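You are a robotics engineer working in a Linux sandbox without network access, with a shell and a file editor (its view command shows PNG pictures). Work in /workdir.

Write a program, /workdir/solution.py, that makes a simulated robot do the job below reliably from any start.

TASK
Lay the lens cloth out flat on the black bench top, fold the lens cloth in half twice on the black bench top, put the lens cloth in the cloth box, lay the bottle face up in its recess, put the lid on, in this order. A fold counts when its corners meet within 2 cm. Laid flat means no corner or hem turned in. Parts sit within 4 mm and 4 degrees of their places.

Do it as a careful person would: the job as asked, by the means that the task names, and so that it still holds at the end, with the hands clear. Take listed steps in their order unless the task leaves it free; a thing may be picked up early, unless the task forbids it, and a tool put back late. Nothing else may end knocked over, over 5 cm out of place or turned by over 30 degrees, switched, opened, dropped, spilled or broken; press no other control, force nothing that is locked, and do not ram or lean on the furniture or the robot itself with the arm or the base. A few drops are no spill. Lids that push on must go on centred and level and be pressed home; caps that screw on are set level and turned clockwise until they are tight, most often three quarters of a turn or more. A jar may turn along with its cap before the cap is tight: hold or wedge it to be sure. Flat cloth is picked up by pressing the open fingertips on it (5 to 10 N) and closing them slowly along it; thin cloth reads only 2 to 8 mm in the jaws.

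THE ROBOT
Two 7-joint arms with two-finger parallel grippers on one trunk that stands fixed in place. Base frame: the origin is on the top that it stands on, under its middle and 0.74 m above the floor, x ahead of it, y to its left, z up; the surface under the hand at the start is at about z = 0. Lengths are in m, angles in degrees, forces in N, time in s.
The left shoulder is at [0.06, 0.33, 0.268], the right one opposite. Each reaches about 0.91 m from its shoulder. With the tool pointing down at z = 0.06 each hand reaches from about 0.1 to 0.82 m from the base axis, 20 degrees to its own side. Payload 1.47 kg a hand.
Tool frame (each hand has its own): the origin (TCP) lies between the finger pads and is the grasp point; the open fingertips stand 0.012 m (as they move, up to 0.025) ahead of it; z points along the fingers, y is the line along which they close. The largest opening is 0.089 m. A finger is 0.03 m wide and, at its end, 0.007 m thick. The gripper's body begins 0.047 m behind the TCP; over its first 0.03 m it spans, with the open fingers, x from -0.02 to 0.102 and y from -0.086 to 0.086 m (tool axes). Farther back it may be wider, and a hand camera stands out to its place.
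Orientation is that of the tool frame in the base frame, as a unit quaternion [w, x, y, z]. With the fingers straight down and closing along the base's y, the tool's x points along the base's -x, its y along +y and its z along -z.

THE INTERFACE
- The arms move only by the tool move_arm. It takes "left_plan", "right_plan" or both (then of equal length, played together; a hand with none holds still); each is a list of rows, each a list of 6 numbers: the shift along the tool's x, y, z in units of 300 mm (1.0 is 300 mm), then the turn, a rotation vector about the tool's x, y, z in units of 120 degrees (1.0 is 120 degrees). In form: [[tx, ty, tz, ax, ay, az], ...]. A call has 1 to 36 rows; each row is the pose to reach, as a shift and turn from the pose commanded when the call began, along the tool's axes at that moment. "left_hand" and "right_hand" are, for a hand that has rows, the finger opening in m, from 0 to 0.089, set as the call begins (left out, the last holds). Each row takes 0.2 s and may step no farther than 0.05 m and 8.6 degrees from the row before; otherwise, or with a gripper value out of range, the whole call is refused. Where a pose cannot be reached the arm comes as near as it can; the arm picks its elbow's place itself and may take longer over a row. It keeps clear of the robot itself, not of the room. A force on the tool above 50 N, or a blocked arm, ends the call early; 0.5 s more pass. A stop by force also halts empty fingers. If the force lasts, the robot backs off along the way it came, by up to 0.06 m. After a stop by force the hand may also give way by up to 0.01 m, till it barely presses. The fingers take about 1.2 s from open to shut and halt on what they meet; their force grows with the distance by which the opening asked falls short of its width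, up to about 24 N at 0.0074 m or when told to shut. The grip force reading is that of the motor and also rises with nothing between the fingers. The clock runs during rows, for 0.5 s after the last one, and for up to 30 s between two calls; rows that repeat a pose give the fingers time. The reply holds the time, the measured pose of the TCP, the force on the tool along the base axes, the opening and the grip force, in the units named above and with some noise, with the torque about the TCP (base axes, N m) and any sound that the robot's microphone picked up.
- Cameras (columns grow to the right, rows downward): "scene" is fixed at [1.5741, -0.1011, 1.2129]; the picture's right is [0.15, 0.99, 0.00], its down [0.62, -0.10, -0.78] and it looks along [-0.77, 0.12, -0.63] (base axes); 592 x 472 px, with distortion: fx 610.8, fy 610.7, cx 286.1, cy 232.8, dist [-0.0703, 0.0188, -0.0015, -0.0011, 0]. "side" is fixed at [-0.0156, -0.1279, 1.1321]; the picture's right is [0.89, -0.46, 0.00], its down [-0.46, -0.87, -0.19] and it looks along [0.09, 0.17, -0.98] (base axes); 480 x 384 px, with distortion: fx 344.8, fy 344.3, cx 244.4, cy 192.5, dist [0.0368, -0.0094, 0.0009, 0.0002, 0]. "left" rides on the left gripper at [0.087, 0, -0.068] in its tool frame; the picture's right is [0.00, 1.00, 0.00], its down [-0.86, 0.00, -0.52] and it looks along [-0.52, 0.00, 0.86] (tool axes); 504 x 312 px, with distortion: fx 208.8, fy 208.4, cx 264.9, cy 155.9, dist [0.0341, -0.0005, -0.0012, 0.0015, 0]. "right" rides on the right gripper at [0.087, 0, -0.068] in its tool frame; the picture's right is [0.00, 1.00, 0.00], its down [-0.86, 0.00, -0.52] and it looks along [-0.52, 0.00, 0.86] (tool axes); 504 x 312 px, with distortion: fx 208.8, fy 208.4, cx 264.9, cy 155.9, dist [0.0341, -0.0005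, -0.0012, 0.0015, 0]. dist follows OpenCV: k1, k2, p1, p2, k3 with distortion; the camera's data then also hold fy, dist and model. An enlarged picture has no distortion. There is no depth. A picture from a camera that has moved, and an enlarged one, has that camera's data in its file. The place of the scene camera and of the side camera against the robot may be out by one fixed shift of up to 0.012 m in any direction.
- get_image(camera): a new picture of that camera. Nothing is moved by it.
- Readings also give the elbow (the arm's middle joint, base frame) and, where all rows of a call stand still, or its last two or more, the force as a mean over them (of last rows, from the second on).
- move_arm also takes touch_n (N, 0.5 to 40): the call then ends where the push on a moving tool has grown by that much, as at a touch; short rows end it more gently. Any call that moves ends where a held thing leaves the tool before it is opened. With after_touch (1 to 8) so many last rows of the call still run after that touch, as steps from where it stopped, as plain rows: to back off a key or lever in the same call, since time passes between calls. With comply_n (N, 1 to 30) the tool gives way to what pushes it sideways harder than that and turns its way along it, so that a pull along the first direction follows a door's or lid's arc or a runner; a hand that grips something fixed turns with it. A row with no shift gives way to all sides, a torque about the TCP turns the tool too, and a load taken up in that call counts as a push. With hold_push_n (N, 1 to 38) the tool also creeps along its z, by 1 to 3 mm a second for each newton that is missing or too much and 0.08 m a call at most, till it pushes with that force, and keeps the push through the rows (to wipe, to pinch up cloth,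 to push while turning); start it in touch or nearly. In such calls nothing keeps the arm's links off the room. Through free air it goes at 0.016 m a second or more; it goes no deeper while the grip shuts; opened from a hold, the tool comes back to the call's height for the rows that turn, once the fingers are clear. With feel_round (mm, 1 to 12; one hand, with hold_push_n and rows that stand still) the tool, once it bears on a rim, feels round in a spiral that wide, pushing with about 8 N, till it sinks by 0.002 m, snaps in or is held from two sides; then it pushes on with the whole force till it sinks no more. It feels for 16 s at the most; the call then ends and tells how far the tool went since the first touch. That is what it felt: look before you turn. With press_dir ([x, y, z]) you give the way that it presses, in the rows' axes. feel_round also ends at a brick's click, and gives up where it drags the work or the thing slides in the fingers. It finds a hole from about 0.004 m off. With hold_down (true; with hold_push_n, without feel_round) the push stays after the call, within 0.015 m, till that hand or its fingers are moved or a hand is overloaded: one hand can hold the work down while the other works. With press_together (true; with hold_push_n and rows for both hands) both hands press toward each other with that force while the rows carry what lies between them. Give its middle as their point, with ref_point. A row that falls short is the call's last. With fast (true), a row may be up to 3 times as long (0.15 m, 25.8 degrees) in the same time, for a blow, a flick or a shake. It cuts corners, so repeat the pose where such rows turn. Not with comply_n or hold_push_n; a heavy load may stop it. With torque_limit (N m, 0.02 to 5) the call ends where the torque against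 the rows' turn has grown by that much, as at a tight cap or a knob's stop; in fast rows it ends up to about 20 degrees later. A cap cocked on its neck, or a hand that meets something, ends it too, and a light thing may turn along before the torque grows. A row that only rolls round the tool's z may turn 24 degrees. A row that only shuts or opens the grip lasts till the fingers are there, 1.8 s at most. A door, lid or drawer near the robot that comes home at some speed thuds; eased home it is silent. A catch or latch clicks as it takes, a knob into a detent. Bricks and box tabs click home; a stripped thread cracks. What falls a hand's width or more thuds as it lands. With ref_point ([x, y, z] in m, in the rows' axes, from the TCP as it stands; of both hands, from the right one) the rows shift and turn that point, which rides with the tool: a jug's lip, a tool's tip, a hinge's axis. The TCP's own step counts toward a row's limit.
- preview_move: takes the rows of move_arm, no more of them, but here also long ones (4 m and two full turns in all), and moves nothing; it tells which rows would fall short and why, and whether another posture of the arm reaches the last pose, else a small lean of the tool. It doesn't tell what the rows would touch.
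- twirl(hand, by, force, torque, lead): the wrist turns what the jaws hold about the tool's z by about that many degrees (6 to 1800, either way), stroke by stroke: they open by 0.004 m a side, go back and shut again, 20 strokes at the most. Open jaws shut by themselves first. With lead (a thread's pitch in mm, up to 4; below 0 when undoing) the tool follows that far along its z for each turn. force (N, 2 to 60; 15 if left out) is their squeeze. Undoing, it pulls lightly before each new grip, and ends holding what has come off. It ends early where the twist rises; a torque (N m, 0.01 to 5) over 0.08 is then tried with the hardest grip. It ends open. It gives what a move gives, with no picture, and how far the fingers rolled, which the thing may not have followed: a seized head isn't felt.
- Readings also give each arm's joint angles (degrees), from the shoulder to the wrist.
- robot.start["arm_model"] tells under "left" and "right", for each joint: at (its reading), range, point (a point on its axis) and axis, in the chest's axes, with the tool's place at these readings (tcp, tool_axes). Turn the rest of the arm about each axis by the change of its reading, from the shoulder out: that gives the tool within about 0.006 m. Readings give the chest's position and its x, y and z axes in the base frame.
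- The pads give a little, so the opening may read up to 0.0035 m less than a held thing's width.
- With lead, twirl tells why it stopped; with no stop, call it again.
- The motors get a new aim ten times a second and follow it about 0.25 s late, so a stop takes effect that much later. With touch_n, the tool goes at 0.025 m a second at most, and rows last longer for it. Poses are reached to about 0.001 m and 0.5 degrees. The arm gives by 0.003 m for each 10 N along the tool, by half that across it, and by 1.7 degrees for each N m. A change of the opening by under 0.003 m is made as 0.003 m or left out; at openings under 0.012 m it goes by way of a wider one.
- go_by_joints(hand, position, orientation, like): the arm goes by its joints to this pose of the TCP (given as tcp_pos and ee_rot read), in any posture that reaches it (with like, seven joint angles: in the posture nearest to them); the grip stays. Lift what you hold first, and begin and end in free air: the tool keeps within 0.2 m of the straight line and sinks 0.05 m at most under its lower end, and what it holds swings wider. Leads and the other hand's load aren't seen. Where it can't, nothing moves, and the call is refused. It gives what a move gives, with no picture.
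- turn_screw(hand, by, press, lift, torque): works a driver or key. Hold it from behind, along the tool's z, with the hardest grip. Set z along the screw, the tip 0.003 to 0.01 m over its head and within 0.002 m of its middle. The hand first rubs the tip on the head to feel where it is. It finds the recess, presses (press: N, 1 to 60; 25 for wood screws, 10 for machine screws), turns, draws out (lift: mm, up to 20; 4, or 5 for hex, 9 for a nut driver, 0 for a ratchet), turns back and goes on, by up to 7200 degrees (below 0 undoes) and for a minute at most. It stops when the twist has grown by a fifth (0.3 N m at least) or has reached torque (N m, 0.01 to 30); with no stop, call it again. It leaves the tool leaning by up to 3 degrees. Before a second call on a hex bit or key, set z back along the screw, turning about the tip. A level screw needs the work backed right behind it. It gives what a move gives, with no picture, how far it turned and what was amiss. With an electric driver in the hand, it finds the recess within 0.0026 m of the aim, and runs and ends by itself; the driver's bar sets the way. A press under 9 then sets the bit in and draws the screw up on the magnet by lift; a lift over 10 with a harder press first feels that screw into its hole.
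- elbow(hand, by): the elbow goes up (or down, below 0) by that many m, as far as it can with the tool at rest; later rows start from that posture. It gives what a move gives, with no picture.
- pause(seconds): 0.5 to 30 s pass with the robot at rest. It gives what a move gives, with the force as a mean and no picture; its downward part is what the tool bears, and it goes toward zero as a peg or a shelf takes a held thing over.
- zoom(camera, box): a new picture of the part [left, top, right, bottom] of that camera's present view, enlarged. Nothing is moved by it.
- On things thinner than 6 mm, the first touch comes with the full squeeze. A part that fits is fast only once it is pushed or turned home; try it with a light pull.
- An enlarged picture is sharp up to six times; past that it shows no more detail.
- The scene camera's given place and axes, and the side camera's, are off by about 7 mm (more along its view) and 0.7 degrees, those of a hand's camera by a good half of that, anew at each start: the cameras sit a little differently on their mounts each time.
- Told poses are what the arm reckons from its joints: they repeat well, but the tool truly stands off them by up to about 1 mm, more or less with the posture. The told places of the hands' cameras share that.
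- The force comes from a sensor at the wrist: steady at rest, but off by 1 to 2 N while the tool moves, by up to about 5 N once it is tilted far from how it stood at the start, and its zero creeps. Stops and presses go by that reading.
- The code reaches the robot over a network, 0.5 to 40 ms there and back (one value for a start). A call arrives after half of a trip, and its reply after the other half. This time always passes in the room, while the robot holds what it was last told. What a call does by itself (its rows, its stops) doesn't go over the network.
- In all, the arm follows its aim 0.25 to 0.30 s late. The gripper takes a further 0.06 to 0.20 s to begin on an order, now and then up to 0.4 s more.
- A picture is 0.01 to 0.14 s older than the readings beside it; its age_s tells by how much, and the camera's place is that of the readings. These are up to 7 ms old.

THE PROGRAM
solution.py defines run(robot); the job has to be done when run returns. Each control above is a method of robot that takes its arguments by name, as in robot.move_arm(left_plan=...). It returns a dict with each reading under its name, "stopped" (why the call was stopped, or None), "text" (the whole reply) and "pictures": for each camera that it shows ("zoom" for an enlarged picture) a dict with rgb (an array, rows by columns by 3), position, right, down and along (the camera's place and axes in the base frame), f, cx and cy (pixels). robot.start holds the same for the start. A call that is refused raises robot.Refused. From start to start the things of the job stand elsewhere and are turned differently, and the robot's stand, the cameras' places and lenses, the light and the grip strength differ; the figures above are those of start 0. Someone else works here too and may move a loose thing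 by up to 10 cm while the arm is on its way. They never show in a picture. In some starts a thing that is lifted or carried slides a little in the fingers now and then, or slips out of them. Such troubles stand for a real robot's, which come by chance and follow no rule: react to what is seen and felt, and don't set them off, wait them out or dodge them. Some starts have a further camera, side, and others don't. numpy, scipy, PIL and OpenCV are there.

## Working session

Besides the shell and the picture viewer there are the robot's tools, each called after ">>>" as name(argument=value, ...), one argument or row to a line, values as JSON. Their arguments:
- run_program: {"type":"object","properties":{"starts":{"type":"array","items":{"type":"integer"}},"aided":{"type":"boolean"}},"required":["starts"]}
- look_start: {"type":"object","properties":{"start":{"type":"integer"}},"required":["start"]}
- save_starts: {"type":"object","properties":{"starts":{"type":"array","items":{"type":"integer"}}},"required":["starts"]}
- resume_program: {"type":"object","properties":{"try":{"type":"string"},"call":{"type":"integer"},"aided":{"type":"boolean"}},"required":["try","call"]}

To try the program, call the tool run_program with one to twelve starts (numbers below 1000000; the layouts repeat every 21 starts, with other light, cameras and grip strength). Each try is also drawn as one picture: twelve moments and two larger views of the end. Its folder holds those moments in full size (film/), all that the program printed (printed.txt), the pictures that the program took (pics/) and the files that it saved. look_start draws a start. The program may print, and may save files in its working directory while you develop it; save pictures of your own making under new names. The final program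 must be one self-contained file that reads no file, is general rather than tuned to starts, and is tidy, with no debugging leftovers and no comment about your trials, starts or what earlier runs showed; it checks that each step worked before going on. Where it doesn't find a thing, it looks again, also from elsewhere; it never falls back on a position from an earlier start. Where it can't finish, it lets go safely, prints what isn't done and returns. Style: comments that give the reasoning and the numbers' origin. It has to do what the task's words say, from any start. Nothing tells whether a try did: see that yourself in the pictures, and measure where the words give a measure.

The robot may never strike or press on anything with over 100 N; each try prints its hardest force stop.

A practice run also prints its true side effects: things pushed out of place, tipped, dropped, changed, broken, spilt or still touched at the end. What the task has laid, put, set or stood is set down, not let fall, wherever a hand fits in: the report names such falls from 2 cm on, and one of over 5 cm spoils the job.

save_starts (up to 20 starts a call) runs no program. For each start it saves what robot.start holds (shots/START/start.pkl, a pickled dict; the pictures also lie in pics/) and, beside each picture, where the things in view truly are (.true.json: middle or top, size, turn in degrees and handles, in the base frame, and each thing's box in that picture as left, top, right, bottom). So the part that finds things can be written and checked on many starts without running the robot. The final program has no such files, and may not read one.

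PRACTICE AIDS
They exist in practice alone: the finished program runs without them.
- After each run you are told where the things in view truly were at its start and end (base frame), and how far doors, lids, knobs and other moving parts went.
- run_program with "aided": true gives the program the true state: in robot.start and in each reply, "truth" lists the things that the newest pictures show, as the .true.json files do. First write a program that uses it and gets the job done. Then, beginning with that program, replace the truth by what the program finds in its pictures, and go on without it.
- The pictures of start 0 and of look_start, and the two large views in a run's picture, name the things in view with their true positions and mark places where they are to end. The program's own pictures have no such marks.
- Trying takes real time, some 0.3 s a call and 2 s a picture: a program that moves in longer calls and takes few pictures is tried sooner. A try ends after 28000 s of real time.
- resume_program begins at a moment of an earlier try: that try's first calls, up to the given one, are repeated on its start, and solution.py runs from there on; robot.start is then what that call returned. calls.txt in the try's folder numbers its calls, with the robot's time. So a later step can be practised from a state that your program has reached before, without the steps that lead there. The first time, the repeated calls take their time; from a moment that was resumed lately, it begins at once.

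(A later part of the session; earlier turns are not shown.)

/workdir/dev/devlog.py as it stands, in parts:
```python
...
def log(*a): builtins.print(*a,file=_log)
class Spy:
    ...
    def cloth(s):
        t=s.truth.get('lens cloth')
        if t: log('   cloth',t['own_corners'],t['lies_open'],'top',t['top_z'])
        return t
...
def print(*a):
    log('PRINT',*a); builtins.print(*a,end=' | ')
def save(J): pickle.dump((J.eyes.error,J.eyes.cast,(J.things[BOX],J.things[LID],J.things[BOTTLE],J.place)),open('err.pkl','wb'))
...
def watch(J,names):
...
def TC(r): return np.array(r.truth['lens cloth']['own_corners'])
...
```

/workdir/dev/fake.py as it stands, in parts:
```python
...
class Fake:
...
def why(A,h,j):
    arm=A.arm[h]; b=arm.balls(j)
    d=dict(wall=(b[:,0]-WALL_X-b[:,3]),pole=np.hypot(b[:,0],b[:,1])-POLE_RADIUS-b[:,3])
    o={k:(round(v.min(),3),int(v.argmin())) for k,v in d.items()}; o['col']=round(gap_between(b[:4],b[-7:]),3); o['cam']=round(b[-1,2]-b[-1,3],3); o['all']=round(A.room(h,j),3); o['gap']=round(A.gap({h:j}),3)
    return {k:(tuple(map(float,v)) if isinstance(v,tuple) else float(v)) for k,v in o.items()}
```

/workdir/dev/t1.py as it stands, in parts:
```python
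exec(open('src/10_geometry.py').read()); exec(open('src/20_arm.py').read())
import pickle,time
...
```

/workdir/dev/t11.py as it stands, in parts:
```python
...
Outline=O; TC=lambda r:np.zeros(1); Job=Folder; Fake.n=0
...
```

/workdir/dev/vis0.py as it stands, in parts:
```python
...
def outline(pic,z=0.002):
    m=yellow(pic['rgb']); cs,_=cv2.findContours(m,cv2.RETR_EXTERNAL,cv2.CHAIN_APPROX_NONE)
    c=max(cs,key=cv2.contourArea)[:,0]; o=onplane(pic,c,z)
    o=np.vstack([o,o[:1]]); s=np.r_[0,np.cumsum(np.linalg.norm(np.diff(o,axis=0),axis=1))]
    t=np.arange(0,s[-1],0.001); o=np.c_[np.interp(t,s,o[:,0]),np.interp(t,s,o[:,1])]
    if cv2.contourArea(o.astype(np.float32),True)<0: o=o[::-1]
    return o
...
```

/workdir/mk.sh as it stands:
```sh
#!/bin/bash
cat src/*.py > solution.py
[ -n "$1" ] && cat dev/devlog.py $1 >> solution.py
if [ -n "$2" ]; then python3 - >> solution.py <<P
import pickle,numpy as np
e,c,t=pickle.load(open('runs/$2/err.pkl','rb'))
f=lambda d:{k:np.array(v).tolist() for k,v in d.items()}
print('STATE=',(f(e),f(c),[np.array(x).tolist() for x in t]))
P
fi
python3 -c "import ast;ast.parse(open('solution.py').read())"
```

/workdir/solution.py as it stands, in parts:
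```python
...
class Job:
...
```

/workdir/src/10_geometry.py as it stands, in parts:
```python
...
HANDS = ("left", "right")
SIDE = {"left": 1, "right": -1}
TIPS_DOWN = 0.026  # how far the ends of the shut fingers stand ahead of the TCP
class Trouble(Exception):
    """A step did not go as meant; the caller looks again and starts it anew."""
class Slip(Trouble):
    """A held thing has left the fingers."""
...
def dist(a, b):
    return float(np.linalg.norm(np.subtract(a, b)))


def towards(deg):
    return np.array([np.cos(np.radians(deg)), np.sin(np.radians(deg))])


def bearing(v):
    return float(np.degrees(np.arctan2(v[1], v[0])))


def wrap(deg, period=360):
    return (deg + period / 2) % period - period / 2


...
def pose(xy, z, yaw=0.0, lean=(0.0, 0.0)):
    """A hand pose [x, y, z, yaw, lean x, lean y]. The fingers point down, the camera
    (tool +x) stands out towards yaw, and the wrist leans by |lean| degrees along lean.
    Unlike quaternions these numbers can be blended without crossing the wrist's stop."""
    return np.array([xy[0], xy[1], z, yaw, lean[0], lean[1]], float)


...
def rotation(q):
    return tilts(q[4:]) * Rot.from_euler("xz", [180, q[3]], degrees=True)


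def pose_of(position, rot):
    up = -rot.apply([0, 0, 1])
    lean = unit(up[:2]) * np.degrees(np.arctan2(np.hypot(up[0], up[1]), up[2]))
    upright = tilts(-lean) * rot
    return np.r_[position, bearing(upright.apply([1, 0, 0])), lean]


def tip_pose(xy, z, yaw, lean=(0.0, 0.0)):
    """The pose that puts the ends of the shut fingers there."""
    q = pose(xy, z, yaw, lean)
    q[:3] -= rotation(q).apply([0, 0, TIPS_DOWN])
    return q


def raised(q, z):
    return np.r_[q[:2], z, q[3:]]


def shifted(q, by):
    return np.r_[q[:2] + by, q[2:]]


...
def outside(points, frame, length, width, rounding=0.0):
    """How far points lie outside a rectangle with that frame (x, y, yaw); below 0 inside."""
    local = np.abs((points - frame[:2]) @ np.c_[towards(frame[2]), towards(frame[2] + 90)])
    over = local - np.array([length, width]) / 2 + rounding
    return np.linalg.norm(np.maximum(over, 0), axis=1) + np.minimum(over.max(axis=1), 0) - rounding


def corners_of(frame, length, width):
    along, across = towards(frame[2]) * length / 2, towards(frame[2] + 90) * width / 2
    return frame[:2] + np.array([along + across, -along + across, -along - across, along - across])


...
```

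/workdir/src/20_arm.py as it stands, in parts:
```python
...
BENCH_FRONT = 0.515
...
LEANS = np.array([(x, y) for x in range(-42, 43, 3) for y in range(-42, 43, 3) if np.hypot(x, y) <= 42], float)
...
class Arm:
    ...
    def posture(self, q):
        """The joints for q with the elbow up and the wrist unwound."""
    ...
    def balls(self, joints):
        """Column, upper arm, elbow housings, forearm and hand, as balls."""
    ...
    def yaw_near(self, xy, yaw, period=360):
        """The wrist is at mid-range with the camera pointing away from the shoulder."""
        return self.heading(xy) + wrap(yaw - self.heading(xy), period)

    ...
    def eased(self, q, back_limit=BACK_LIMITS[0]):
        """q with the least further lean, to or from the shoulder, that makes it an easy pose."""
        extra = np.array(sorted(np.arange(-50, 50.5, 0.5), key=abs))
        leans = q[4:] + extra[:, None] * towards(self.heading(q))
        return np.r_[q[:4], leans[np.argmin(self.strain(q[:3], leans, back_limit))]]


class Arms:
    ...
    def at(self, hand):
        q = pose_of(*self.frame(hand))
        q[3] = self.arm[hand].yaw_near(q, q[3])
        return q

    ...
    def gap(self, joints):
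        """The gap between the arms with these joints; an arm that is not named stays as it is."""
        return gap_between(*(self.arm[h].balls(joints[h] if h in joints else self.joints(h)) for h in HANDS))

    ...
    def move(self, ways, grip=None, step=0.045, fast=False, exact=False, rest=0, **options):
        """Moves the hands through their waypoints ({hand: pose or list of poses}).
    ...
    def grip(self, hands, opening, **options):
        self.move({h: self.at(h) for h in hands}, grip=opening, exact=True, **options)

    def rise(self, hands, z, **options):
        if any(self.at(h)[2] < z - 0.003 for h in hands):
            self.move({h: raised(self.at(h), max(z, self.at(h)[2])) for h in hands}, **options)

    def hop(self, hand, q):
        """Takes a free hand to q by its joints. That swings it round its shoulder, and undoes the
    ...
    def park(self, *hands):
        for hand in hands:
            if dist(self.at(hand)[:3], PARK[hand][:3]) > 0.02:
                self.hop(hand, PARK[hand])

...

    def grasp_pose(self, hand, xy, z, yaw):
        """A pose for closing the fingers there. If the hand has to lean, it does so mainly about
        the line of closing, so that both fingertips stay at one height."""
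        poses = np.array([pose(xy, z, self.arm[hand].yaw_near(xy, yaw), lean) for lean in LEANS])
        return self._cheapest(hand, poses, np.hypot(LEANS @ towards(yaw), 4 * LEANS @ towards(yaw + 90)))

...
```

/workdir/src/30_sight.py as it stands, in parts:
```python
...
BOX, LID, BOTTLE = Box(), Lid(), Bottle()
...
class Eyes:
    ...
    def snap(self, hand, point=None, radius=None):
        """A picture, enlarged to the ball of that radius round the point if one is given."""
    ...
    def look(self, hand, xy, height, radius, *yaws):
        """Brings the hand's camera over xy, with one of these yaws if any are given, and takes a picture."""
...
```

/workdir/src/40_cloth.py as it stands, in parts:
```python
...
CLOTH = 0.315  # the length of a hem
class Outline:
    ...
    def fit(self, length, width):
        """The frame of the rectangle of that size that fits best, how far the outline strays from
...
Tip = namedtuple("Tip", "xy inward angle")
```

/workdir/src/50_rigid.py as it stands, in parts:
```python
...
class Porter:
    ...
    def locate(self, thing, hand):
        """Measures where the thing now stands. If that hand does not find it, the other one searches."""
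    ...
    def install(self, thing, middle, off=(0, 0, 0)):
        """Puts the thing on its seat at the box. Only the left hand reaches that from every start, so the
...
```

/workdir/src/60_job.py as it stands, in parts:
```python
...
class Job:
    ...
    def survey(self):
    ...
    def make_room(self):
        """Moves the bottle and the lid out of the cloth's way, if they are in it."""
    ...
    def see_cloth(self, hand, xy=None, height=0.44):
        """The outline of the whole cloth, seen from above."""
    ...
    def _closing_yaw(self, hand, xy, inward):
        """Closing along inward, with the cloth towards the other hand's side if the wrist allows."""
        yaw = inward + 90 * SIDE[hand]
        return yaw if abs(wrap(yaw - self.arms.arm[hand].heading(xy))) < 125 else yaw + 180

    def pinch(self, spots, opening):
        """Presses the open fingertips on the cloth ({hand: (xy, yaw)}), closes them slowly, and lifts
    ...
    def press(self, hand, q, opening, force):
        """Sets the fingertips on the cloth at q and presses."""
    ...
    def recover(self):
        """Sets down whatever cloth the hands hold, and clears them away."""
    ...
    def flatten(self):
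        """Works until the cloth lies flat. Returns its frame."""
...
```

```bash
cd /workdir; cat src/70_fold.py; cat dev/devlog.py; cat dev/f3.py dev/r1.py dev/exp5.py dev/t18.py dev/fake.py
```

```text
# ------------------------------------------------------------------ folding
BOX_FLOOR = 0.004
COMPARTMENT = 0.038  # the place of the cloth's compartment along the box
HALF = CLOTH / 2
OVERHANG = 0.032  # so much of the folded cloth juts over the bench's edge to be taken by its faces
ASKEW = 55        # the fingers come at a corner by so many degrees from the side: only so can they lie level
BITE = OVERHANG - 0.004


def clamp_pose(hand, point, slope, yaw=0.0, opening=0.0):
    """The pose of a hand that holds the front corner of cloth, which rises into the jaws by slope
    degrees. The point is the lower fingertip's corner that lies deepest under the cloth."""
    side = SIDE[hand]
    upright = rotation(pose((0, 0), 0, side * (ASKEW - 90), 90 * towards(side * ASKEW)))
    rot = Rot.from_euler("yz", [-slope, yaw], degrees=True) * upright
    length = TIPS_DOWN - 0.055 + np.sqrt(0.055 ** 2 - (opening / 2 - 0.0085) ** 2)  # the fingers swing on links
    return pose_of(point - rot.apply([-0.015, -side * opening / 2, length]), rot)


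class Folder(Job):
    def at_edge(self, hand, y, stops, opening, **options):
        """Moves the lower fingertip through these stops (beyond the bench's edge, above its top)."""
        way = [clamp_pose(hand, np.array([BENCH_FRONT + out, y, z]), 10, 0, opening) for out, z in stops]
        if dist(self.arms.at(hand)[:3], way[0][:3]) > 0.12:
            self.arms.hop(hand, self.arms.arm[hand].eased(raised(way[0], 0.11)))
        self.arms.move({hand: way}, grip=opening, exact=True, **options)

    def clamp(self, hand, y):
        """Closes the upper finger down on the lower one, in steps, so that the lower one stays put."""
        for opening in (0.07, 0.05, 0.032, 0.016, 0.0):
            if opening < self.arms.opening(hand) - 0.005:
                self.at_edge(hand, y, [(0.004, 0.002)], opening, rest=1 if opening else 3)
        self.eyes.snap(hand, np.array([0.52, y, 0]), 0.07)
        print("clamp", hand, self.arms.opening(hand), self.arms.robot.n)

    def shelf(self, y):
        self.at_edge("left", y - 0.006, [(0.02, 0.03)], 0.04, rest=3)
        self.at_edge("left", y - 0.006, [(0.015, -0.005), (0.003, -0.005)], 0.04, step=0.02)

    def take_shelved(self, y):
        self.eyes.snap("left", np.array([0.52, y, 0]), 0.07)
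        self.at_edge("left", y - 0.02, [(0.004, 0.0)], 0.04, step=0.008)
        self.clamp("left", y - 0.02)

    def scoop(self, hand, y):
        self.at_edge(hand, y, [(0.045, 0.02)], 0.07, rest=2)
        self.at_edge(hand, y, [(0.045, -0.04), (0.005, -0.04)], 0.07, step=0.025)
        self.at_edge(hand, y, [(0.005, -0.028), (0.012, -0.012), (0.012, 0.002), (0.004, 0.002)], 0.07, step=0.01)
        self.clamp(hand, y)

    def first_fold(self, frame):
        arms = self.arms
        line = wrap(frame[2], 90)
        spots = {h: (frame[:2] + (HALF - 0.02) * SIDE[h] * towards(line), line) for h in HANDS}
        self.park()
        for h in ("right", "left"):
            arms.hop(h, raised(arms.grasp_pose(h, spots[h][0], TIPS_DOWN, line), 0.12))
        if not self.pinch(spots, 0.04):
            raise Slip("the cloth could not be pinched")
        lane = min(-0.06, self.place[1] + 0.03)
        half = dist(arms.at("left")[:2], arms.at("right")[:2]) / 2

        def pair(along, z):
            return {h: pose((BENCH_FRONT - 0.012 - HALF + half * SIDE[h], lane - along), z) for h in HANDS}

        arms.rise(HANDS, HALF + 0.04, step=0.02)
        arms.move(pair(-HALF / 2 - 0.05, HALF + 0.03), step=0.02, rest=3)
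        course = [(-HALF / 2 - 0.015, HALF - 0.01), (HALF / 2 - 0.075, 0.05), (HALF / 2 - 0.015, 0.034)]
        arms.move({h: [pair(along, z)[h] for along, z in course] for h in HANDS}, step=0.025)
        arms.grip(HANDS, 0.03)
        arms.rise(HANDS, 0.14)

    def second_fold(self, frame):
        arms = self.arms
        frame = np.r_[frame[:2], wrap(frame[2], 180)]
        hems, _, _, crease = corners_of(frame, CLOTH, HALF)
        lane = (hems[1] + crease[1]) / 2
        self.park()
        self.shelf(hems[1])
        q = pose(crease + [-0.045, 0.042], TIPS_DOWN, 0)
        arms.hop("right", raised(q, 0.12))
        arms.move({"right": raised(q, 0.045)}, grip=0.06, rest=1)
        arms.move({"right": raised(q, 0.015)}, exact=True, touch_n=2)
        arms.grip(["right"], 0.06, rest=1, hold_push_n=4)
        arms.move({"right": shifted(arms.at("right"), [BENCH_FRONT + OVERHANG - hems[0], 0])}, step=0.005, exact=True, hold_push_n=4)
        arms.rise(["right"], 0.12)
        self.take_shelved(hems[1])
        self.scoop("right", hems[1] - HALF + 0.025)
        lane = hems[1] - HALF / 2
        reach = {"left": HALF / 2 - 0.02, "right": HALF / 2 - 0.025}
        hang = CLOTH - BITE

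        def pair(x, z, slope=90.0, y=lane, yaw=0.0):
            return {h: clamp_pose(h, np.r_[(x, y) + reach[h] * towards(yaw + 90 * SIDE[h]), z], slope, yaw) for h in HANDS}

        def go(*stops, **options):
            arms.move({h: [pair(*stop)[h] for stop in stops] for h in HANDS}, exact=True, **options)

        go((BENCH_FRONT - 0.005, 0.04, 35), (BENCH_FRONT - 0.03, 0.1, 60), (BENCH_FRONT - 0.05, 0.18, 80), (BENCH_FRONT - 0.03, hang + 0.03), step=0.025)
        go((BENCH_FRONT + 0.02, hang + 0.02), step=0.015, rest=2)
        side(arms.robot, np.array([0.5, lane, 0.15]), 0.2)
        go((BENCH_FRONT + 0.02, hang - 0.02), (BENCH_FRONT - 0.10, 0.19), (BENCH_FRONT - 0.19, 0.16, 80), step=0.025, rest=1)
        points = Outline(self.eyes.snap("right", np.array([BENCH_FRONT - 0.07, lane, 0]), 0.12)).points
        end = points[(np.abs(points[:, 1] - lane) < 0.055) & (points[:, 0] > points[:, 0].max() - 0.03)]
        slope, x = np.polyfit(end[:, 1] - lane, end[:, 0], 1)
        sides = points[np.abs(points[:, 0] - x + 0.04) < 0.01, 1]
        y, yaw = (sides.min() + sides.max()) / 2, -np.degrees(np.arctan(slope))
        print("end", np.array([x, y, yaw, np.ptp(sides)]), TC(arms.robot).tolist())
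        go((x - 0.13, 0.125, 80, y, yaw), (x - 0.055, 0.05, 50, y, yaw), (x - BITE - 0.004, 0.02, 40, y, yaw), step=0.02)
        side(arms.robot, np.array([0.45, lane, 0.02]), 0.12)
        self.unclamp(HANDS, towards(yaw))

    def unclamp(self, hands, outward):
        arms = self.arms
        arms.grip(hands, 0.016)
        arms.move({h: [shifted(raised(arms.at(h), arms.at(h)[2] + up), out * outward) for out, up in ((0.035, 0.02), (0.035, 0.08))]
                   for h in hands}, step=0.015)

    def stow(self, frame):
        arms = self.arms
        self.park()
        corner = max(corners_of(frame, HALF, HALF), key=sum)
        self.shelf(corner[1])
        q = pose((frame[0] - HALF / 2 - 0.035, frame[1]), 0.04, 0)
        arms.hop("right", raised(q, 0.12))
        arms.move({"right": raised(q, 0.03)}, grip=0.08, rest=2)
        arms.move({"right": raised(q, 0.005)}, exact=True, touch_n=3)
        q = arms.at("right")
        q[2] += 0.001
        arms.move({"right": [q, np.r_[BENCH_FRONT + OVERHANG - HALF - 0.005, q[1:]]]}, step=0.008, exact=True)
        self.take_shelved(corner[1])
        arms.move({"right": [shifted(arms.at("right"), [-0.01, 0]), shifted(raised(arms.at("right"), 0.12), [-0.01, 0])]})
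        arms.park("right")
        corner = np.array([BENCH_FRONT + OVERHANG, corner[1]])
        box = self.things[BOX]
        diagonal = HALF * np.sqrt(2)
        hang = diagonal - 0.03
        middle, way = box[:2] + COMPARTMENT * towards(box[2]), box[2] + 45

        def over(along, z, tilt=0.0):
            return tip_pose(middle + along * towards(way), z + BOX_FLOOR, way - 90, tilt * towards(way))

        arms.move({"left": [tip_pose(corner - back * towards(45), z, ASKEW - 90, tilt * towards(ASKEW))
                            for back, z, tilt in ((0.04, 0.04, 55), (0.09, 0.12, 20), (0.14, hang + 0.02, 0), (0.14, hang + 0.08, 0))]}, step=0.02)
        side(arms.robot, arms.at("left")[:3] - [0, 0, 0.1], 0.14)
        arms.move({"left": over(-0.06, hang + 0.08)}, step=0.02, rest=2)
        del self.things[BOX]
        arms.move({"left": over(-0.115, hang + 0.015)}, step=0.015, rest=1)
        arms.move({"left": [over(-0.10, hang - 0.01), over(0.03, 0.06, 15), over(diagonal / 2 - 0.04, 0.025, 20)]}, step=0.015)
        side(arms.robot, arms.at("left")[:3], 0.12)
        arms.grip(["left"], 0.016)
        arms.move({"left": [over(diagonal / 2 - 0.03, 0.06, 20), over(diagonal / 2 - 0.03, 0.12, 20)]}, step=0.015)
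        self.things[BOX] = box
# ---- development only
import time, pickle, builtins
np.set_printoptions(precision=3, suppress=True, linewidth=200)
_log=open('log.txt','w',buffering=1)
def log(*a): builtins.print(*a,file=_log)
class Spy:
    def __init__(s,robot):
        s._r=robot; s.start=dict(robot.start); s.Refused=robot.Refused; s.t0=time.time(); s.n=0; s.truth={}; s.k=0; s.t=0
        if 'arm_model' not in s.start:
            s.start['arm_model']=ARM_MODEL
        s._truth(s.start)
    def _truth(s,r):
        for t in r.get('truth') or []:
            if 'centre' in t: s.truth[t['name']]=t
    def __getattr__(s,name):
        def call(**kw):
            r=getattr(s._r,name)(**kw); s.n+=1; s._truth(r); s.t=r.get('time',s.t)
            hs=[h for h in HANDS if h+'_plan' in kw or kw.get('hand')==h]
            log('[#%d %.0fs real %.0f] %s'%(s.n,s.t,time.time()-s.t0,name),{k:(len(v) if k.endswith('plan') else v) for k,v in kw.items() if k not in('position','orientation','like','hand')})
            if name!='preview_move':
              for h in hs:
                w,x,y,z=r[h+'_ee_rot']
                log('    ',h,pose_of(r[h+'_tcp_pos'],Rot.from_quat([x,y,z,w])),'F',r[h+'_force'],'w',r[h+'_gripper_width'],r[h+'_grip_force'],'j',[int(x) for x in r[h+'_joint angles']])
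            extra=[l for l in r['text'].split('\n') if not l.startswith(('time:','left_','right_','chest','left joints allow','right joints allow','stops so far','hardest press'))]
            if extra and hs: log('   !!',extra)
            if name=='zoom': s.keep(kw['camera'],r['pictures']['zoom'])
            return r
        return call
    def cloth(s):
        t=s.truth.get('lens cloth')
        if t: log('   cloth',t['own_corners'],t['lies_open'],'top',t['top_z'])
        return t
    def keep(s,name,pic,marks=(),z=0.):
        t=s.cloth(); im=pic['rgb'].copy()
        if t:
            for i,u in enumerate(project(pic,t['own_corners'])):
                if np.abs(u).max()<3000:
                    cv2.putText(im,str(i),(int(u[0])+3,int(u[1])),0,0.6,(255,0,0),2); cv2.circle(im,(int(u[0]),int(u[1])),2,(255,0,0),-1)
        for m in marks:
            u=project(pic,[m[0],m[1],z]); cv2.circle(im,(int(u[0]),int(u[1])),5,(0,0,255),2)
        s.k=s.n
        cv2.imwrite('s%03d_%s.png'%(s.k,name),im[:,:,::-1])
        pickle.dump((pic,dict(s.truth)),open('s%03d_%s.pkl'%(s.k,name),'wb'))
ARM_MODEL= {'left': {'at': [69.17, -42.2, -40.83, 129.87, -26.18, 85.11, -141.07], 'range': [[-175.0, 175.0], [-116.0, 118.0], [-175.0, 175.0], [-3.0, 181.0], [-175.0, 175.0], [-95.0, 178.0], [-175.0, 175.0]], 'point': [[0.06, 0.33, 0.0], [0.06, 0.33, 0.0], [-0.01, 0.514, 0.2171], [0.0326, 0.4987, 0.2438], [0.3241, 0.3071, 0.284], [0.3241, 0.3071, 0.284], [0.3833, 0.2593, 0.1871]], 'axis': [[0.0, 0.0, -1.0], [0.9347, 0.3555, 0.0], [0.2388, -0.6278, -0.7408], [0.535, 0.7217, -0.4392], [-0.7751, 0.6262, 0.0848], [0.6285, 0.7778, 0.0004], [-0.0006, -0.0001, 1.0]], 'slides': [False, False, False, False, False, False, False], 'tcp': [0.3833, 0.2593, 0.0373], 'tool_axes': [[-1.0, 0.0002, -0.0006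], [0.0002, 1.0, 0.0001], [0.0006, 0.0001, -1.0]]}, 'right': {'at': [50.14, -17.7, -12.27, 114.66, -3.75, 82.61, -141.08], 'range': [[-175.0, 175.0], [-116.0, 118.0], [-175.0, 175.0], [-3.0, 181.0], [-175.0, 175.0], [-95.0, 178.0], [-175.0, 175.0]], 'point': [[0.06, -0.33, 0.0], [0.06, -0.33, 0.0], [0.0029, -0.3984, 0.2792], [0.0428, -0.368, 0.2948], [0.318, -0.1524, 0.3278], [0.318, -0.1524, 0.3278], [0.3772, -0.1046, 0.2308]], 'axis': [[0.0, 0.0, 1.0], [-0.7676, 0.641, 0.0], [-0.1948, -0.2333, 0.9527], [-0.6202, 0.7817, 0.0646], [0.7718, 0.6229, -0.1276], [-0.6281, 0.7781, -0.0003], [0.001, 0.0004, -1.0]], 'slides': [False, False, False, False, False, False, False], 'tcp': [0.3774, -0.1045, 0.081], 'tool_axes': [[-1.0, 0.0002, -0.001], [0.0002, 1.0, 0.0004], [0.001, 0.0004, -1.0]]}}

def project(pic,X):
    d=(np.asarray(X,float)-pic['position'])@np.array([pic['right'],pic['down'],pic['along']]).T
    z=np.maximum(d[...,2],1e-6)
    return np.stack([pic['cx']+pic['f']*d[...,0]/z,pic['cy']+pic['f']*d[...,1]/z],-1)
def run(robot):
    try: main(Spy(robot))
    except Exception as e:
        import traceback; log(traceback.format_exc()); builtins.print('EXC',repr(e)[:100])
def print(*a):
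    log('PRINT',*a); builtins.print(*a,end=' | ')
def save(J): pickle.dump((J.eyes.error,J.eyes.cast,(J.things[BOX],J.things[LID],J.things[BOTTLE],J.place)),open('err.pkl','wb'))
def resume(r):
    J=Folder(r); e,c,t=STATE
    J.eyes.error={k:np.array(v) for k,v in e.items()}; J.eyes.cast={k:np.array(v) for k,v in c.items()}
    J.things[BOX],J.things[LID],J.things[BOTTLE],J.place=[np.array(x) for x in t]; save(J)
    return J
def watch(J,names):
    r=J.arms.robot
    for n in names:
        def w(n=n,f=getattr(J,n)):
            def g(*a,**k):
                log('BEGIN',n,r.n); builtins.print('%s#%d'%(n,r.n),end=' '); return f(*a,**k)
            return g
        setattr(J,n,w())
    f0=J.see_cloth
    def see(*a,**k):
        o=f0(*a,**k); t=r.truth.get('lens cloth')
        if t: log('STATE',r.n,t['lies_open']); builtins.print('[#%d open %s]'%(r.n,t['lies_open']),end=' ')
        return o
    J.see_cloth=see
def TC(r): return np.array(r.truth['lens cloth']['own_corners'])
def side(r,p,rad=0.14,tag=None):
    pic=r.start['pictures']['scene'] if 'scene' in r.start['pictures'] else r.get_image(camera='scene')['pictures']['scene']
    u=project(pic,p); d=pic['f']*rad/dist(pic['position'],p)
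    r.zoom(camera='scene',box=[int(u[0]-d),int(u[1]-d),int(u[0]+d),int(u[1]+d)])
def stack(r,tag):
    c=TC(r); print(tag,'#%d'%r.n,(c*1000).round().astype(int).tolist(),'top',r.truth['lens cloth']['top_z'])
def main(r):
    J=resume(r); A=J.arms; E=J.eyes
    def look(xy,l,w,tag):
        A.park('left'); o=J.see_cloth('right',np.array(xy),0.36 if w<0.3 else 0.44); f,s,g=o.fit(l,w); print(f,round(s,3),g); stack(r,tag); return f
    f=look(J.place,CLOTH,CLOTH,'flat')
    J.first_fold(f)
    f=look((0.35,-0.06),CLOTH,HALF,'f1')
    J.second_fold(f)
    f=look((0.42,-0.06),HALF,HALF,'f2')
    J.stow(f)
    B=J.things[BOX]; E.look('left',B[:2]+[COMPARTMENT,0],0.3,0.13,0); stack(r,'box')
def main(r):
    J=resume(r); A=J.arms; P=J.porter
    J.park()
    P.install(BOTTLE,J.place); log(r.truth['cleaner bottle'],r.truth['cloth box']); print(r.n)
    P.install(LID,J.place-[0,0.02]); log(r.truth['box lid'],r.truth['cloth box'])
    J.park()
def main(r):
    J=Job(r); J.survey(); save(J)
    watch(J,['unfurl','spread'])
    J.make_room(); save(J)
    J.flatten()
    print('FLAT at',r.t)
exec(open('/workdir/dev/fake.py').read())
import time,traceback
for yb in (-0.17,-0.07,0.03,0.18):
    J=Job(Fake(verbose=False)); J.park(); J.things.update({BOX:np.array([0.305,yb+0.35,0])}); J.place=np.array([0.3475,min(0.04,yb+0.35-0.3025)])
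    J.things[LID]=np.array([0.385,J.place[1]-0.345,0]); A=J.arms; A.rehearsing=True; now=A.now
    K=corners_of(np.r_[J.place,0],CLOTH,CLOTH); T=[Tip(k,bearing(J.place-k),90) for k in K]; N=['FL','NL','NR','FR']
    def tr(tag,f,*a):
        A.now=now; t0=time.time()
        try: f(*a)
        except Trouble as t: print(yb,tag,t,[(x.name) for x in traceback.extract_tb(t.__traceback__)][1:4],traceback.extract_tb(t.__traceback__)[1].line[:60])
    for l,r,way in ((0,3,1),(1,2,-1),(0,1,-1),(2,3,-1),(1,0,1),(3,2,1)):
        tr((N[l],N[r],way,[J.pinchable(h,T[i].xy+0.02*towards(T[i].inward)) for h,i in zip(HANDS,(l,r))]),J.spread,dict(left=T[l],right=T[r]),way)
    for i,out in ((0,0),(3,0),(1,0),(2,0),(1,OUT),(2,OUT)):
        tr(('splay',N[i],out),J.splay,'left' if i<2 else 'right',K[i]+[out,0],T[i].inward)
    tr('slide',J.slide,'left' if J.place[1]<0 else 'right',J.place+[OUT-0.1075,0],np.array([-OUT,0]))
exec(open('/workdir/dev/off.py').read())
class Fake:
    class Refused(Exception): pass
    def __init__(s,start=5,verbose=True):
        s.start=pickle.load(open(f'/workdir/shots/{start}/start.pkl','rb')); s.v=verbose
        ch=np.array(s.start['chest position']); s.arm={h:Arm(h,s.start['arm_model'][h],ch) for h in HANDS}
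        s.j={h:np.array(s.start[h+'_joint angles'],float) for h in HANDS}; s.w={h:0.089 for h in HANDS}
    def reply(s):
        r=dict(stopped=None,text='')
        for h in HANDS:
            p,R=s.arm[h].forward(s.j[h])[:2]; x,y,z,w=Rot.from_matrix(R).as_quat()
            r.update({h+'_tcp_pos':p,h+'_ee_rot':[w,x,y,z],h+'_joint angles':s.j[h],h+'_gripper_width':max(s.w[h],0.002),h+'_grip_force':20*(s.w[h]<0.003),h+'_mean force':[0,0,0],h+'_force':[0,0,0]})
        return r
    def get_image(s,camera): return s.start
    def go_by_joints(s,hand,like,**k): s.j[hand]=np.array(like); return s.reply()
    def elbow(s,hand,by):
        arm=s.arm[hand]; j=s.j[hand]; p,R=arm.forward(j)[:2]; q=pose_of(p,Rot.from_matrix(R))
        for _ in range(60):
            tcp,rot,pts,ax=arm.forward(j); n=np.linalg.svd(np.vstack([np.cross(ax,tcp-pts).T,ax.T]))[2][-1]
            c=[arm.follow(j+d*n,q) for d in (-3,3)]; z=[arm.forward(x)[2][3][2] for x in c]
            if max(z)<=pts[3][2]: break
            j=c[int(np.argmax(z))]
        s.j[hand]=j; return s.reply()
    def move_arm(s,**k):
        for h in HANDS:
            if h+'_plan' in k:
                p,R=s.arm[h].forward(s.j[h])[:2]; R=Rot.from_matrix(R)
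                for row in k[h+'_plan']:
                    q=pose_of(p+R.apply(np.array(row[:3])*0.3),R*Rot.from_rotvec(np.array(row[3:])*120,degrees=True)); s.j[h]=s.arm[h].follow(s.j[h],q)
                s.w[h]=k.get(h+'_hand',s.w[h])
                if s.v and len(k[h+'_plan'])>3: print('  ',h,q.round(2),s.j[h].round().astype(int),'room %.3f'%s.arm[h].room(s.j[h]))
        return s.reply()
def job(yb,verbose=False):
    J=Job(Fake(verbose=verbose)); J.park(); J.things.update({BOX:np.array([0.305,yb+0.35,0])})
    J.place=np.array([0.3425,min(0.04,yb+0.35-0.3025)])
    def take(hand,tip,bites=None):
        A=J.arms; yaw=J._closing_yaw(hand,tip.xy,tip.inward); A.hop(hand,A.view_pose(hand,tip.xy,0.21,[yaw]))
        xy=tip.xy+0.016*towards(tip.inward); J.pinch({hand:(xy,yaw)},0.04); print('   take',hand,A.at(hand).round(2)); return tip
    J.take=take
    return J

def layout(s):
    T={}
    for f in glob.glob(f'/workdir/shots/{s}/pics/*.true.json'):
        for t in json.load(open(f))['things']:
            if 'centre' in t: T[t['name']]=t
    l=T['box lid']; b=T['cleaner bottle']
    return T['cloth box']['centre'][1]-0.35,np.r_[l['centre'][:2],l['yaw']+90],np.r_[b['centre'][:2],b['yaw']]
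def where(t):
    import traceback; return str(t)+' '+str([(f.name,f.lineno) for f in traceback.extract_tb(t.__traceback__)][1:4])
def why(A,h,j):
    arm=A.arm[h]; b=arm.balls(j)
    d=dict(wall=(b[:,0]-WALL_X-b[:,3]),pole=np.hypot(b[:,0],b[:,1])-POLE_RADIUS-b[:,3])
    o={k:(round(v.min(),3),int(v.argmin())) for k,v in d.items()}; o['col']=round(gap_between(b[:4],b[-7:]),3); o['cam']=round(b[-1,2]-b[-1,3],3); o['all']=round(A.room(h,j),3); o['gap']=round(A.gap({h:j}),3)
    return {k:(tuple(map(float,v)) if isinstance(v,tuple) else float(v)) for k,v in o.items()}
```

```bash
cd /workdir; cat dev/off.py; cat > dev/t19.py <<'E'
exec(open('/workdir/dev/fake.py').read())
for yb in (-0.17,-0.07):
    J=Job(Fake(verbose=False)); J.park(); J.things.update({BOX:np.array([0.305,yb+0.35,0])}); J.place=np.array([0.3475,min(0.04,yb+0.35-0.3025)])
    J.things[LID]=np.array([0.385,J.place[1]-0.345,0]); A=J.arms
    K=corners_of(np.r_[J.place,0],CLOTH,CLOTH); T=[Tip(k,bearing(J.place-k),90) for k in K]
    for h in HANDS:
      for i in range(4):
        t=T[i]; xy=t.xy+0.016*towards(t.inward)
        try:
            q=A.grasp_pose(h,xy,TIPS_DOWN,J._closing_yaw(h,xy,t.inward))
            j=A.arm[h].posture(raised(q,0.02)); b=A.arm[h].balls(j)[-7:]
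            g=np.hypot(np.maximum(outside(b[:,:2],J.things[BOX],0.28,0.21),0),np.maximum(b[:,2]-0.05,0))-b[:,3]
            print(yb,h,i,q.round(2),g.round(3),why(A,h,j)['all'])
        except Trouble as e: print(yb,h,i,e)
E
./mk.sh; python3 dev/t19.py
```

```text
import pickle,numpy as np,glob,json,sys
for f in sorted(glob.glob('/workdir/src/*.py')): exec(open(f).read())
np.set_printoptions(precision=4,suppress=True,linewidth=200)
def load(run,k,cal=True):
    f=glob.glob(f'/workdir/runs/{run}/s{k:03d}_*.pkl')[0]; p,t=pickle.load(open(f,'rb')); h=f.split('_')[-1][:-4]
    e=glob.glob(f'/workdir/runs/{run}/err.pkl')
    if e and cal:
        err,cast=pickle.load(open(e[0],'rb'))[:2]; return View(p,cast[h]).remounted(err[h]),t
    return View(p),t
def ortho(v,F,a,b,z,res=0.00025,grid=0.01):
    al=np.arange(a[0],a[1],res); ac=np.arange(b[0],b[1],res)
    im=np.ascontiguousarray(np.clip(np.moveaxis(v.sample(np.array(F,float),al,ac,z),0,2),0,255).astype(np.uint8))
    for x in np.arange(np.ceil(a[0]/grid),a[1]/grid-.01):
        r=int(round((x*grid-a[0])/res)); im[r,::6]=(255,0,0); cv2.putText(im,'%d'%(x*grid*1000),(2,r),0,0.35,(255,255,0))
    for y in np.arange(np.ceil(b[0]/grid),b[1]/grid-.01):
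        c=int(round((y*grid-b[0])/res)); im[::6,c]=(255,0,0); cv2.putText(im,'%d'%(y*grid*1000),(c,12),0,0.35,(255,255,0))
    return im
-0.17 left 0 [  0.49   0.02   0.03 -45.     0.     0.  ] [0.041 0.051 0.049 0.042 0.109 0.176 0.134] 0.041
-0.17 left 1 [ 0.2   0.02  0.03 45.   -3.   -6.  ] [0.021 0.053 0.004 0.035 0.107 0.177 0.019] 0.004
-0.17 left 2 [  0.2   -0.27   0.03 -45.     6.     0.  ] [0.314 0.338 0.281 0.293 0.323 0.354 0.378] 0.007
-0.17 left 3 [   0.49   -0.27    0.03 -135.     -3.      9.  ] [0.317 0.273 0.337 0.28  0.3   0.322 0.368] 0.062
-0.17 right 0 [  0.49   0.02   0.03 135.     0.     0.  ] [0.041 0.049 0.051 0.042 0.109 0.176 0.01 ] 0.01
-0.17 right 1 [ 0.2   0.02  0.03 45.   -3.   -6.  ] [0.021 0.053 0.004 0.035 0.107 0.177 0.019] 0.004
-0.17 right 2 [  0.2   -0.27   0.03 -45.    18.   -21.  ] [0.314 0.356 0.301 0.325 0.373 0.418 0.394] 0.003
-0.17 right 3 [ 0.49 -0.27  0.03 45.    0.    0.  ] [0.317 0.346 0.282 0.296 0.326 0.357 0.277] 0.054
-0.07 left 0 [  0.49   0.12   0.03 -45.     0.     0.  ] [0.041 0.051 0.049 0.042 0.109 0.176 0.134] 0.041
-0.07 left 1 [ 0.2   0.12  0.03 45.   -3.   -6.  ] [0.021 0.053 0.004 0.035 0.107 0.177 0.019] 0.004
-0.07 left 2 [  0.2   -0.17   0.03 -45.     0.     0.  ] [0.314 0.338 0.281 0.293 0.323 0.354 0.379] 0.048
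-0.07 left 3 [   0.49   -0.17    0.03 -135.      0.      0.  ] [0.317 0.282 0.346 0.296 0.326 0.357 0.379] 0.054
-0.07 right 0 [  0.49   0.12   0.03 135.     0.     0.  ] [0.041 0.049 0.051 0.042 0.109 0.176 0.01 ] 0.01
-0.07 right 1 [ 0.2   0.12  0.03 45.   -3.   -6.  ] [0.021 0.053 0.004 0.035 0.107 0.177 0.019] 0.004
-0.07 right 2 [  0.2   -0.17   0.03 -45.     0.     3.  ] [0.314 0.335 0.278 0.288 0.315 0.343 0.376] 0.058
-0.07 right 3 [ 0.49 -0.17  0.03 45.    0.    0.  ] [0.317 0.346 0.282 0.296 0.326 0.357 0.277] 0.054
```

```bash
cd /workdir; python3 - <<'E'
import re
p='src/20_arm.py'; s=open(p).read()
s=s.replace('''    def grasp_pose(self, hand, xy, z, yaw):
        """A pose for closing the fingers there. If the hand has to lean, it does so mainly about
        the line of closing, so that both fingertips stay at one height."""
        poses = np.array([pose(xy, z, self.arm[hand].yaw_near(xy, yaw), lean) for lean in LEANS])
''','''    def grasp_pose(self, hand, xy, yaw):
        """A pose with the fingertips on the bench at xy. If the hand has to lean, it does so mainly
        about the line of closing, so that both fingertips stay at one height."""
        poses = np.array([tip_pose(xy, -0.003, self.arm[hand].yaw_near(xy, yaw), lean) for lean in LEANS])
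''')
open(p,'w').write(s)
for p in ('src/60_job.py','src/70_fold.py'):
    s=open(p).read()
    s=re.sub(r'(grasp_pose\([^\n]*?), TIPS_DOWN,',r'\1,',s)
    open(p,'w').write(s)
E
grep -n grasp_pose src/*.py; time python3 dev/t18.py
```

```text
src/20_arm.py:354:    def grasp_pose(self, hand, xy, yaw):
src/60_job.py:75:        poses = {h: arms.grasp_pose(h, xy, yaw) for h, (xy, yaw) in spots.items()}
src/60_job.py:298:        end = arms.grasp_pose(hand, xy + by, bearing(by) + 180)
src/60_job.py:307:            self.press(hand, self.arms.grasp_pose(hand, xy, self._closing_yaw(hand, xy, inward)), 0.0, 5)
src/70_fold.py:57:            arms.hop(h, raised(arms.grasp_pose(h, spots[h][0], line), 0.12))
-0.17 ('NR', 'FR', -1, [False, np.True_]) the right hand has no room at [ 0.51 -0.27] ['spread', 'take', 'look'] 
-0.17 ('NL', 'FL', 1, [np.True_, np.True_]) the arms would meet ['spread', 'move'] 
-0.07 ('NL', 'FL', 1, [np.True_, np.True_]) the arms would meet ['spread', 'move'] 
0.03 ('NL', 'FL', 1, [np.True_, np.True_]) the arms would meet ['spread', 'move'] 
0.18 ('NL', 'FL', 1, [np.True_, np.True_]) the arms would meet ['spread', 'move'] 
real	0m11.947s
user	0m11.989s
sys	0m0.084s
```

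```bash
cd /workdir; cp src/70_fold.py dev/old_fold.py; cat > src/70_fold.py <<'E'
# ------------------------------------------------------------------ folding
HALF = CLOTH / 2
BOX_FLOOR = 0.004
COMPARTMENT = 0.038  # how far along the box the middle of the cloth's compartment lies
OVERHANG = 0.032     # so much of the folded cloth juts over the bench's edge to be taken by its faces
ASKEW = 55           # the fingers come at a corner by so many degrees from the side: only so can they lie level
BITE = OVERHANG - 0.004
INSET = {"left": 0.016, "right": 0.025}  # how far from the cloth's side the fingertips reach in


def clamp_pose(hand, point, slope, yaw=0.0, opening=0.0):
    """The pose of a hand that holds a front corner of the cloth, which rises into the jaws by slope
    degrees. The point is that corner of the lower fingertip which lies deepest under the cloth."""
    side = SIDE[hand]
    upright = rotation(pose((0, 0), 0, side * (ASKEW - 90), 90 * towards(side * ASKEW)))
    rot = Rot.from_euler("yz", [-slope, yaw], degrees=True) * upright
    length = TIPS_DOWN - 0.055 + np.sqrt(0.055 ** 2 - (opening / 2 - 0.0085) ** 2)  # the fingers swing on links
    return pose_of(point - rot.apply([-0.015, -side * opening / 2, length]), rot)


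class Folder(Job):
    """A pinch from above gets the top layer only. So once the cloth is folded, it is slid over the
    bench's edge, and all layers are clamped there by their faces."""

    def at_edge(self, hand, y, stops, opening, **options):
        """Moves the lower fingertip through these stops (beyond the bench's edge, above its top)."""
        way = [clamp_pose(hand, np.array([BENCH_FRONT + out, y, z]), 10, 0, opening) for out, z in stops]
        if dist(self.arms.at(hand)[:3], way[0][:3]) > 0.12:
            self.arms.hop(hand, self.arms.arm[hand].eased(raised(way[0], 0.11)))
        self.arms.move({hand: way}, grip=opening, exact=True, **options)

    def shelf(self, y):
        """Sets the left hand's lower finger before the edge, so that the loose corners slide on to it and do not droop."""
        self.at_edge("left", y, [(0.02, 0.03)], 0.04, rest=3)
        self.at_edge("left", y, [(0.015, -0.005), (0.003, -0.005)], 0.04, step=0.02)

    def scoop(self, y):
        """Brings the right hand's lower finger up under the drooping edge of the cloth."""
        self.at_edge("right", y, [(0.045, 0.02)], 0.07, rest=2)
        self.at_edge("right", y, [(0.045, -0.04), (0.005, -0.04)], 0.07, step=0.025)
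        self.at_edge("right", y, [(0.005, -0.028), (0.012, -0.012), (0.012, 0.002), (0.004, 0.002)], 0.07, step=0.01)

    def clamp(self, hand, y, layers):
        """Closes the upper finger down on the lower one, in steps, so that the lower one stays put."""
        for opening in (0.07, 0.05, 0.04, 0.03, 0.016, 0.0):
            if opening < self.arms.opening(hand) + 0.002:
                self.at_edge(hand, y, [(0.004, 0.002)], opening, rest=1 if opening else 3)
        print("clamp", hand, self.arms.opening(hand))
        # each layer adds 1.4 mm to the reading
        if self.arms.opening(hand) < 0.0014 * (layers - 0.5) and not self.arms.rehearsing:
            raise Trouble("not all layers are in the fingers")

    def unclamp(self, hands, outward):
        arms = self.arms
        arms.grip(hands, 0.016)
        arms.move({h: [shifted(raised(arms.at(h), arms.at(h)[2] + up), out * outward) for out, up in ((0.035, 0.02), (0.035, 0.08))]
                   for h in hands}, step=0.015)

    def first_fold(self, frame):
        """Pinches both ends of the middle line and lifts it, so that the halves hang side by side with
        their hems level, and lays them down together."""
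        arms = self.arms
        line = wrap(frame[2], 90)
        spots = {h: (frame[:2] + (HALF - 0.02) * SIDE[h] * towards(line), line) for h in HANDS}
        self.park()
        for h in ("right", "left"):
            arms.hop(h, raised(arms.grasp_pose(h, *spots[h]), 0.12))
        if not self.pinch(spots, 0.04):
            raise Slip("the cloth could not be pinched")
        half = dist(arms.at("left")[:2], arms.at("right")[:2]) / 2

        def pair(along, z):
            return {h: pose((BENCH_FRONT - 0.012 - HALF + half * SIDE[h], self.lane - along), z) for h in HANDS}

        arms.rise(HANDS, HALF + 0.04, step=0.02)
        arms.move(pair(-HALF / 2 - 0.05, HALF + 0.03), step=0.02, rest=3)
        course = [(-HALF / 2 - 0.015, HALF - 0.01), (HALF / 2 - 0.075, 0.05), (HALF / 2 - 0.015, 0.034)]
        arms.move({h: [pair(along, z)[h] for along, z in course] for h in HANDS}, step=0.025)
        arms.grip(HANDS, 0.03)
        arms.rise(HANDS, 0.14)

    @property
    def lane(self):
        """The y along which the folded cloth lies: there both hands can clamp it at the bench's edge."""
        return min(-0.06, self.place[1] + 0.03)

    def second_fold(self, frame):
        """Clamps the front end, trails the cloth on to the bench so that its other end lies at the front,
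        and lays the held end on that."""
        arms = self.arms
        hems, _, _, crease = corners_of(np.r_[frame[:2], wrap(frame[2], 180)], CLOTH, HALF)
        lane = hems[1] - HALF / 2
        self.park()
        self.shelf(hems[1] - INSET["left"])
        # pressed next to the crease, both layers move as one
        self.press("right", pose(crease + [-0.045, 0.042], 0), 0.06, 4)
        arms.move({"right": shifted(arms.at("right"), [BENCH_FRONT + OVERHANG - hems[0], 0])}, step=0.005, exact=True, hold_push_n=4)
        arms.rise(["right"], 0.12)
        self.clamp("left", hems[1] - INSET["left"], 2)
        self.scoop(hems[1] - HALF + INSET["right"])
        self.clamp("right", hems[1] - HALF + INSET["right"], 2)

        def go(*stops, y=lane, yaw=0.0, **options):
            arms.move({h: [clamp_pose(h, np.r_[(x, y) + (HALF / 2 - INSET[h]) * towards(yaw + 90 * SIDE[h]), z], slope, yaw)
                           for x, z, slope in stops] for h in HANDS}, exact=True, **options)

        edge, hang = BENCH_FRONT, CLOTH - BITE
        go((edge - 0.005, 0.04, 35), (edge - 0.03, 0.1, 60), (edge - 0.05, 0.18, 80), (edge - 0.03, hang + 0.03, 90), step=0.025)
        go((edge + 0.02, hang + 0.02, 90), step=0.015, rest=2)
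        go((edge + 0.02, hang - 0.02, 90), (edge - 0.10, 0.19, 90), (edge - 0.205, 0.16, 80), step=0.025, rest=1)
        points = Outline(self.eyes.snap("right", np.array([edge - 0.07, lane, 0]), 0.12)).points
        end = points[(np.abs(points[:, 1] - lane) < 0.055) & (points[:, 0] > points[:, 0].max() - 0.03)]
        slope, x = np.polyfit(end[:, 1] - lane, end[:, 0], 1)
        sides = points[np.abs(points[:, 0] - x + 0.04) < 0.01, 1]
        y, yaw = (sides.min() + sides.max()) / 2, -np.degrees(np.arctan(slope))
        print("end", np.array([x, y, yaw, np.ptp(sides)]))
        go((x - 0.13, 0.125, 80), (x - 0.055, 0.05, 50), (x - BITE - 0.004, 0.02, 40), y=y, yaw=yaw, step=0.02)
        self.unclamp(HANDS, towards(yaw))

    def stow(self, frame):
        """Clamps the four loose corners, so that the folded cloth hangs by its diagonal, and trails it into the box."""
        arms = self.arms
        box = self.porter.locate(BOX, "left").frame
        self.park()
        y = max(corners_of(frame, HALF, HALF), key=sum)[1]
        self.shelf(y - INSET["left"])
        # Folded twice it is stiff enough to be pushed by its back, which keeps the layers together.
        q = pose((frame[0] - HALF / 2 - 0.035, frame[1]), 0.04, 0)
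        arms.hop("right", raised(q, 0.12))
        arms.move({"right": raised(q, 0.03)}, grip=0.08, rest=2)
        arms.move({"right": raised(q, 0.005)}, exact=True, touch_n=3)
        q = raised(arms.at("right"), arms.at("right")[2] + 0.001)
        arms.move({"right": [q, np.r_[BENCH_FRONT + OVERHANG - HALF - 0.005, q[1:]]]}, step=0.008, exact=True)
        self.clamp("left", y - INSET["left"], 4)
        back = shifted(arms.at("right"), [-0.01, 0])
        arms.move({"right": [back, raised(back, 0.12)]})
        arms.park("right")
        corner, diagonal = np.array([BENCH_FRONT + OVERHANG, y]), HALF * np.sqrt(2)
        hang = diagonal - 0.03
        middle, way = box[:2] + COMPARTMENT * towards(box[2]) - 0.007 * towards(box[2] + 90), box[2] + 45

        def over(along, z, tilt=0.0):
            return tip_pose(middle + along * towards(way), z + BOX_FLOOR, way - 90, tilt * towards(way))

        arms.move({"left": [tip_pose(corner - back * towards(45), z, ASKEW - 90, tilt * towards(ASKEW))
                            for back, z, tilt in ((0.04, 0.04, 55), (0.09, 0.12, 20), (0.14, hang + 0.02, 0), (0.14, hang + 0.08, 0))]}, step=0.02)
        arms.move({"left": over(-0.06, hang + 0.08)}, step=0.02, rest=2)
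        del self.things[BOX]
        try:
            arms.move({"left": over(-0.115, hang + 0.015)}, step=0.015, rest=1)
            arms.move({"left": [over(-0.10, hang - 0.01), over(0.03, 0.06, 15), over(diagonal / 2 - 0.04, 0.025, 20)]}, step=0.015)
            arms.grip(["left"], 0.016)
            arms.move({"left": [over(diagonal / 2 - 0.03, z, 20) for z in (0.06, 0.12)]}, step=0.015)
        finally:
            self.things[BOX] = box

    def check_fold(self, outline, length, width):
        """The frame of a well folded cloth of that size. Layers that miss each other make the outline
        too large, and corners that are turned in leave a gap."""
        frame, stray, gaps = outline.fit(length, width)
        print("fold", frame, round(stray, 4), gaps, np.array(sorted(cv2.minAreaRect(outline.points.astype(np.float32))[1])))
        if stray > 0.02 or gaps.max() > 0.03:
            raise Trouble("the fold is not neat")
        return frame

    def see_fold(self, length):
        self.arms.park("left")
        return self.check_fold(self.see_cloth("right", (BENCH_FRONT - 0.015 - length / 2, self.lane), 0.36), length, HALF)

    def see_stowed(self):
        box = self.things[BOX]
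        view = self.eyes.look("left", box[:2] + COMPARTMENT * towards(box[2]), 0.36, 0.16, box[2])
        frame = self.check_fold(Outline(view, BOX_FLOOR + 0.006), HALF, HALF)
        print("stowed", frame[:2] - box[:2])

    def pack_cloth(self):
        for _ in range(2):
            try:
                self.first_fold(self.flatten())
                self.second_fold(self.see_fold(CLOTH))
                self.stow(self.see_fold(HALF))
                return self.see_stowed()
            except Trouble as trouble:
                print(f"folding the cloth: {trouble}")
                self.recover()
        raise Trouble("the cloth would not fold")

    def pack_bottle(self):
        self.porter.install(BOTTLE, self.place)
        del self.things[BOTTLE]

    def close_box(self):
        self.porter.install(LID, self.place - [0, 0.02])
E
cat > dev/full.py <<'E'
def instrument(J):
    r=J.arms.robot
    watch(J,['unfurl','spread','first_fold','second_fold','stow','pack_bottle','close_box'])
    f0=J.check_fold
    def chk(*a):
        if 'lens cloth' in r.truth:
            c=TC(r); D=np.linalg.norm(c[:,None]-c[None],axis=2)
            m=np.sort(D,axis=1)[:,1].max() if a[1]>0.2 else D.max()
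            print('TRUE miss %.3f'%m); log(c)
        return f0(*a)
    J.check_fold=chk
def main(r):
    J=Folder(r); J.survey(); save(J); instrument(J)
    J.make_room(); save(J)
    J.pack_cloth(); J.pack_bottle(); J.close_box(); J.park()
    print('DONE',r.n,r.t)
E
cat dev/t11.py; cat dev/lg.sh dev/tc.sh
```

```text
exec(open('/workdir/dev/fake.py').read())
side=lambda *a:None
class O:
    def __init__(s,v):
        r=corners_of(np.array([0.42,LANE,0]),0.16,0.16); s.points=np.vstack([np.linspace(r[i-1],r[i],100) for i in range(4)])
Outline=O; TC=lambda r:np.zeros(1); Job=Folder; Fake.n=0
print=lambda *a:None
import builtins
for yb in (-0.17,-0.07,0.03,0.18):
    J=job(yb); J.eyes.snap=lambda *a:None; LANE=min(-0.06,J.place[1]+0.03)
    for n,f in (('first_fold',np.r_[J.place,0]),('second_fold',np.array([0.345,LANE,0])),('stow',np.array([0.415,LANE,0]))):
        try: J.park(); getattr(J,n)(f)
        except Trouble as t: builtins.print(yb,n,where(t))
#!/bin/bash
# lg.sh run n : last n call lines, compact
grep -v "^   cloth" runs/$1/log.txt | awk '/^Traceback/{exit} {print}' | tail -$2 | sed -E "s/real [0-9]+//; s/'//g; s/ +/ /g" | cut -c1-190
grep -E "line [0-9]+, in" runs/$1/log.txt | sed -E 's/.*in //' | tr '\n' '>' ; echo
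#!/bin/bash
grep -A1 "zoom" runs/$1/log.txt | grep -v "^--" | paste - - | sed -E "s/real [0-9]+//; s/\{.*\}//; s/ +/ /g; s/0\.//g; s/zoom//; s/cloth//; s/\t//" | cut -c1-150
```

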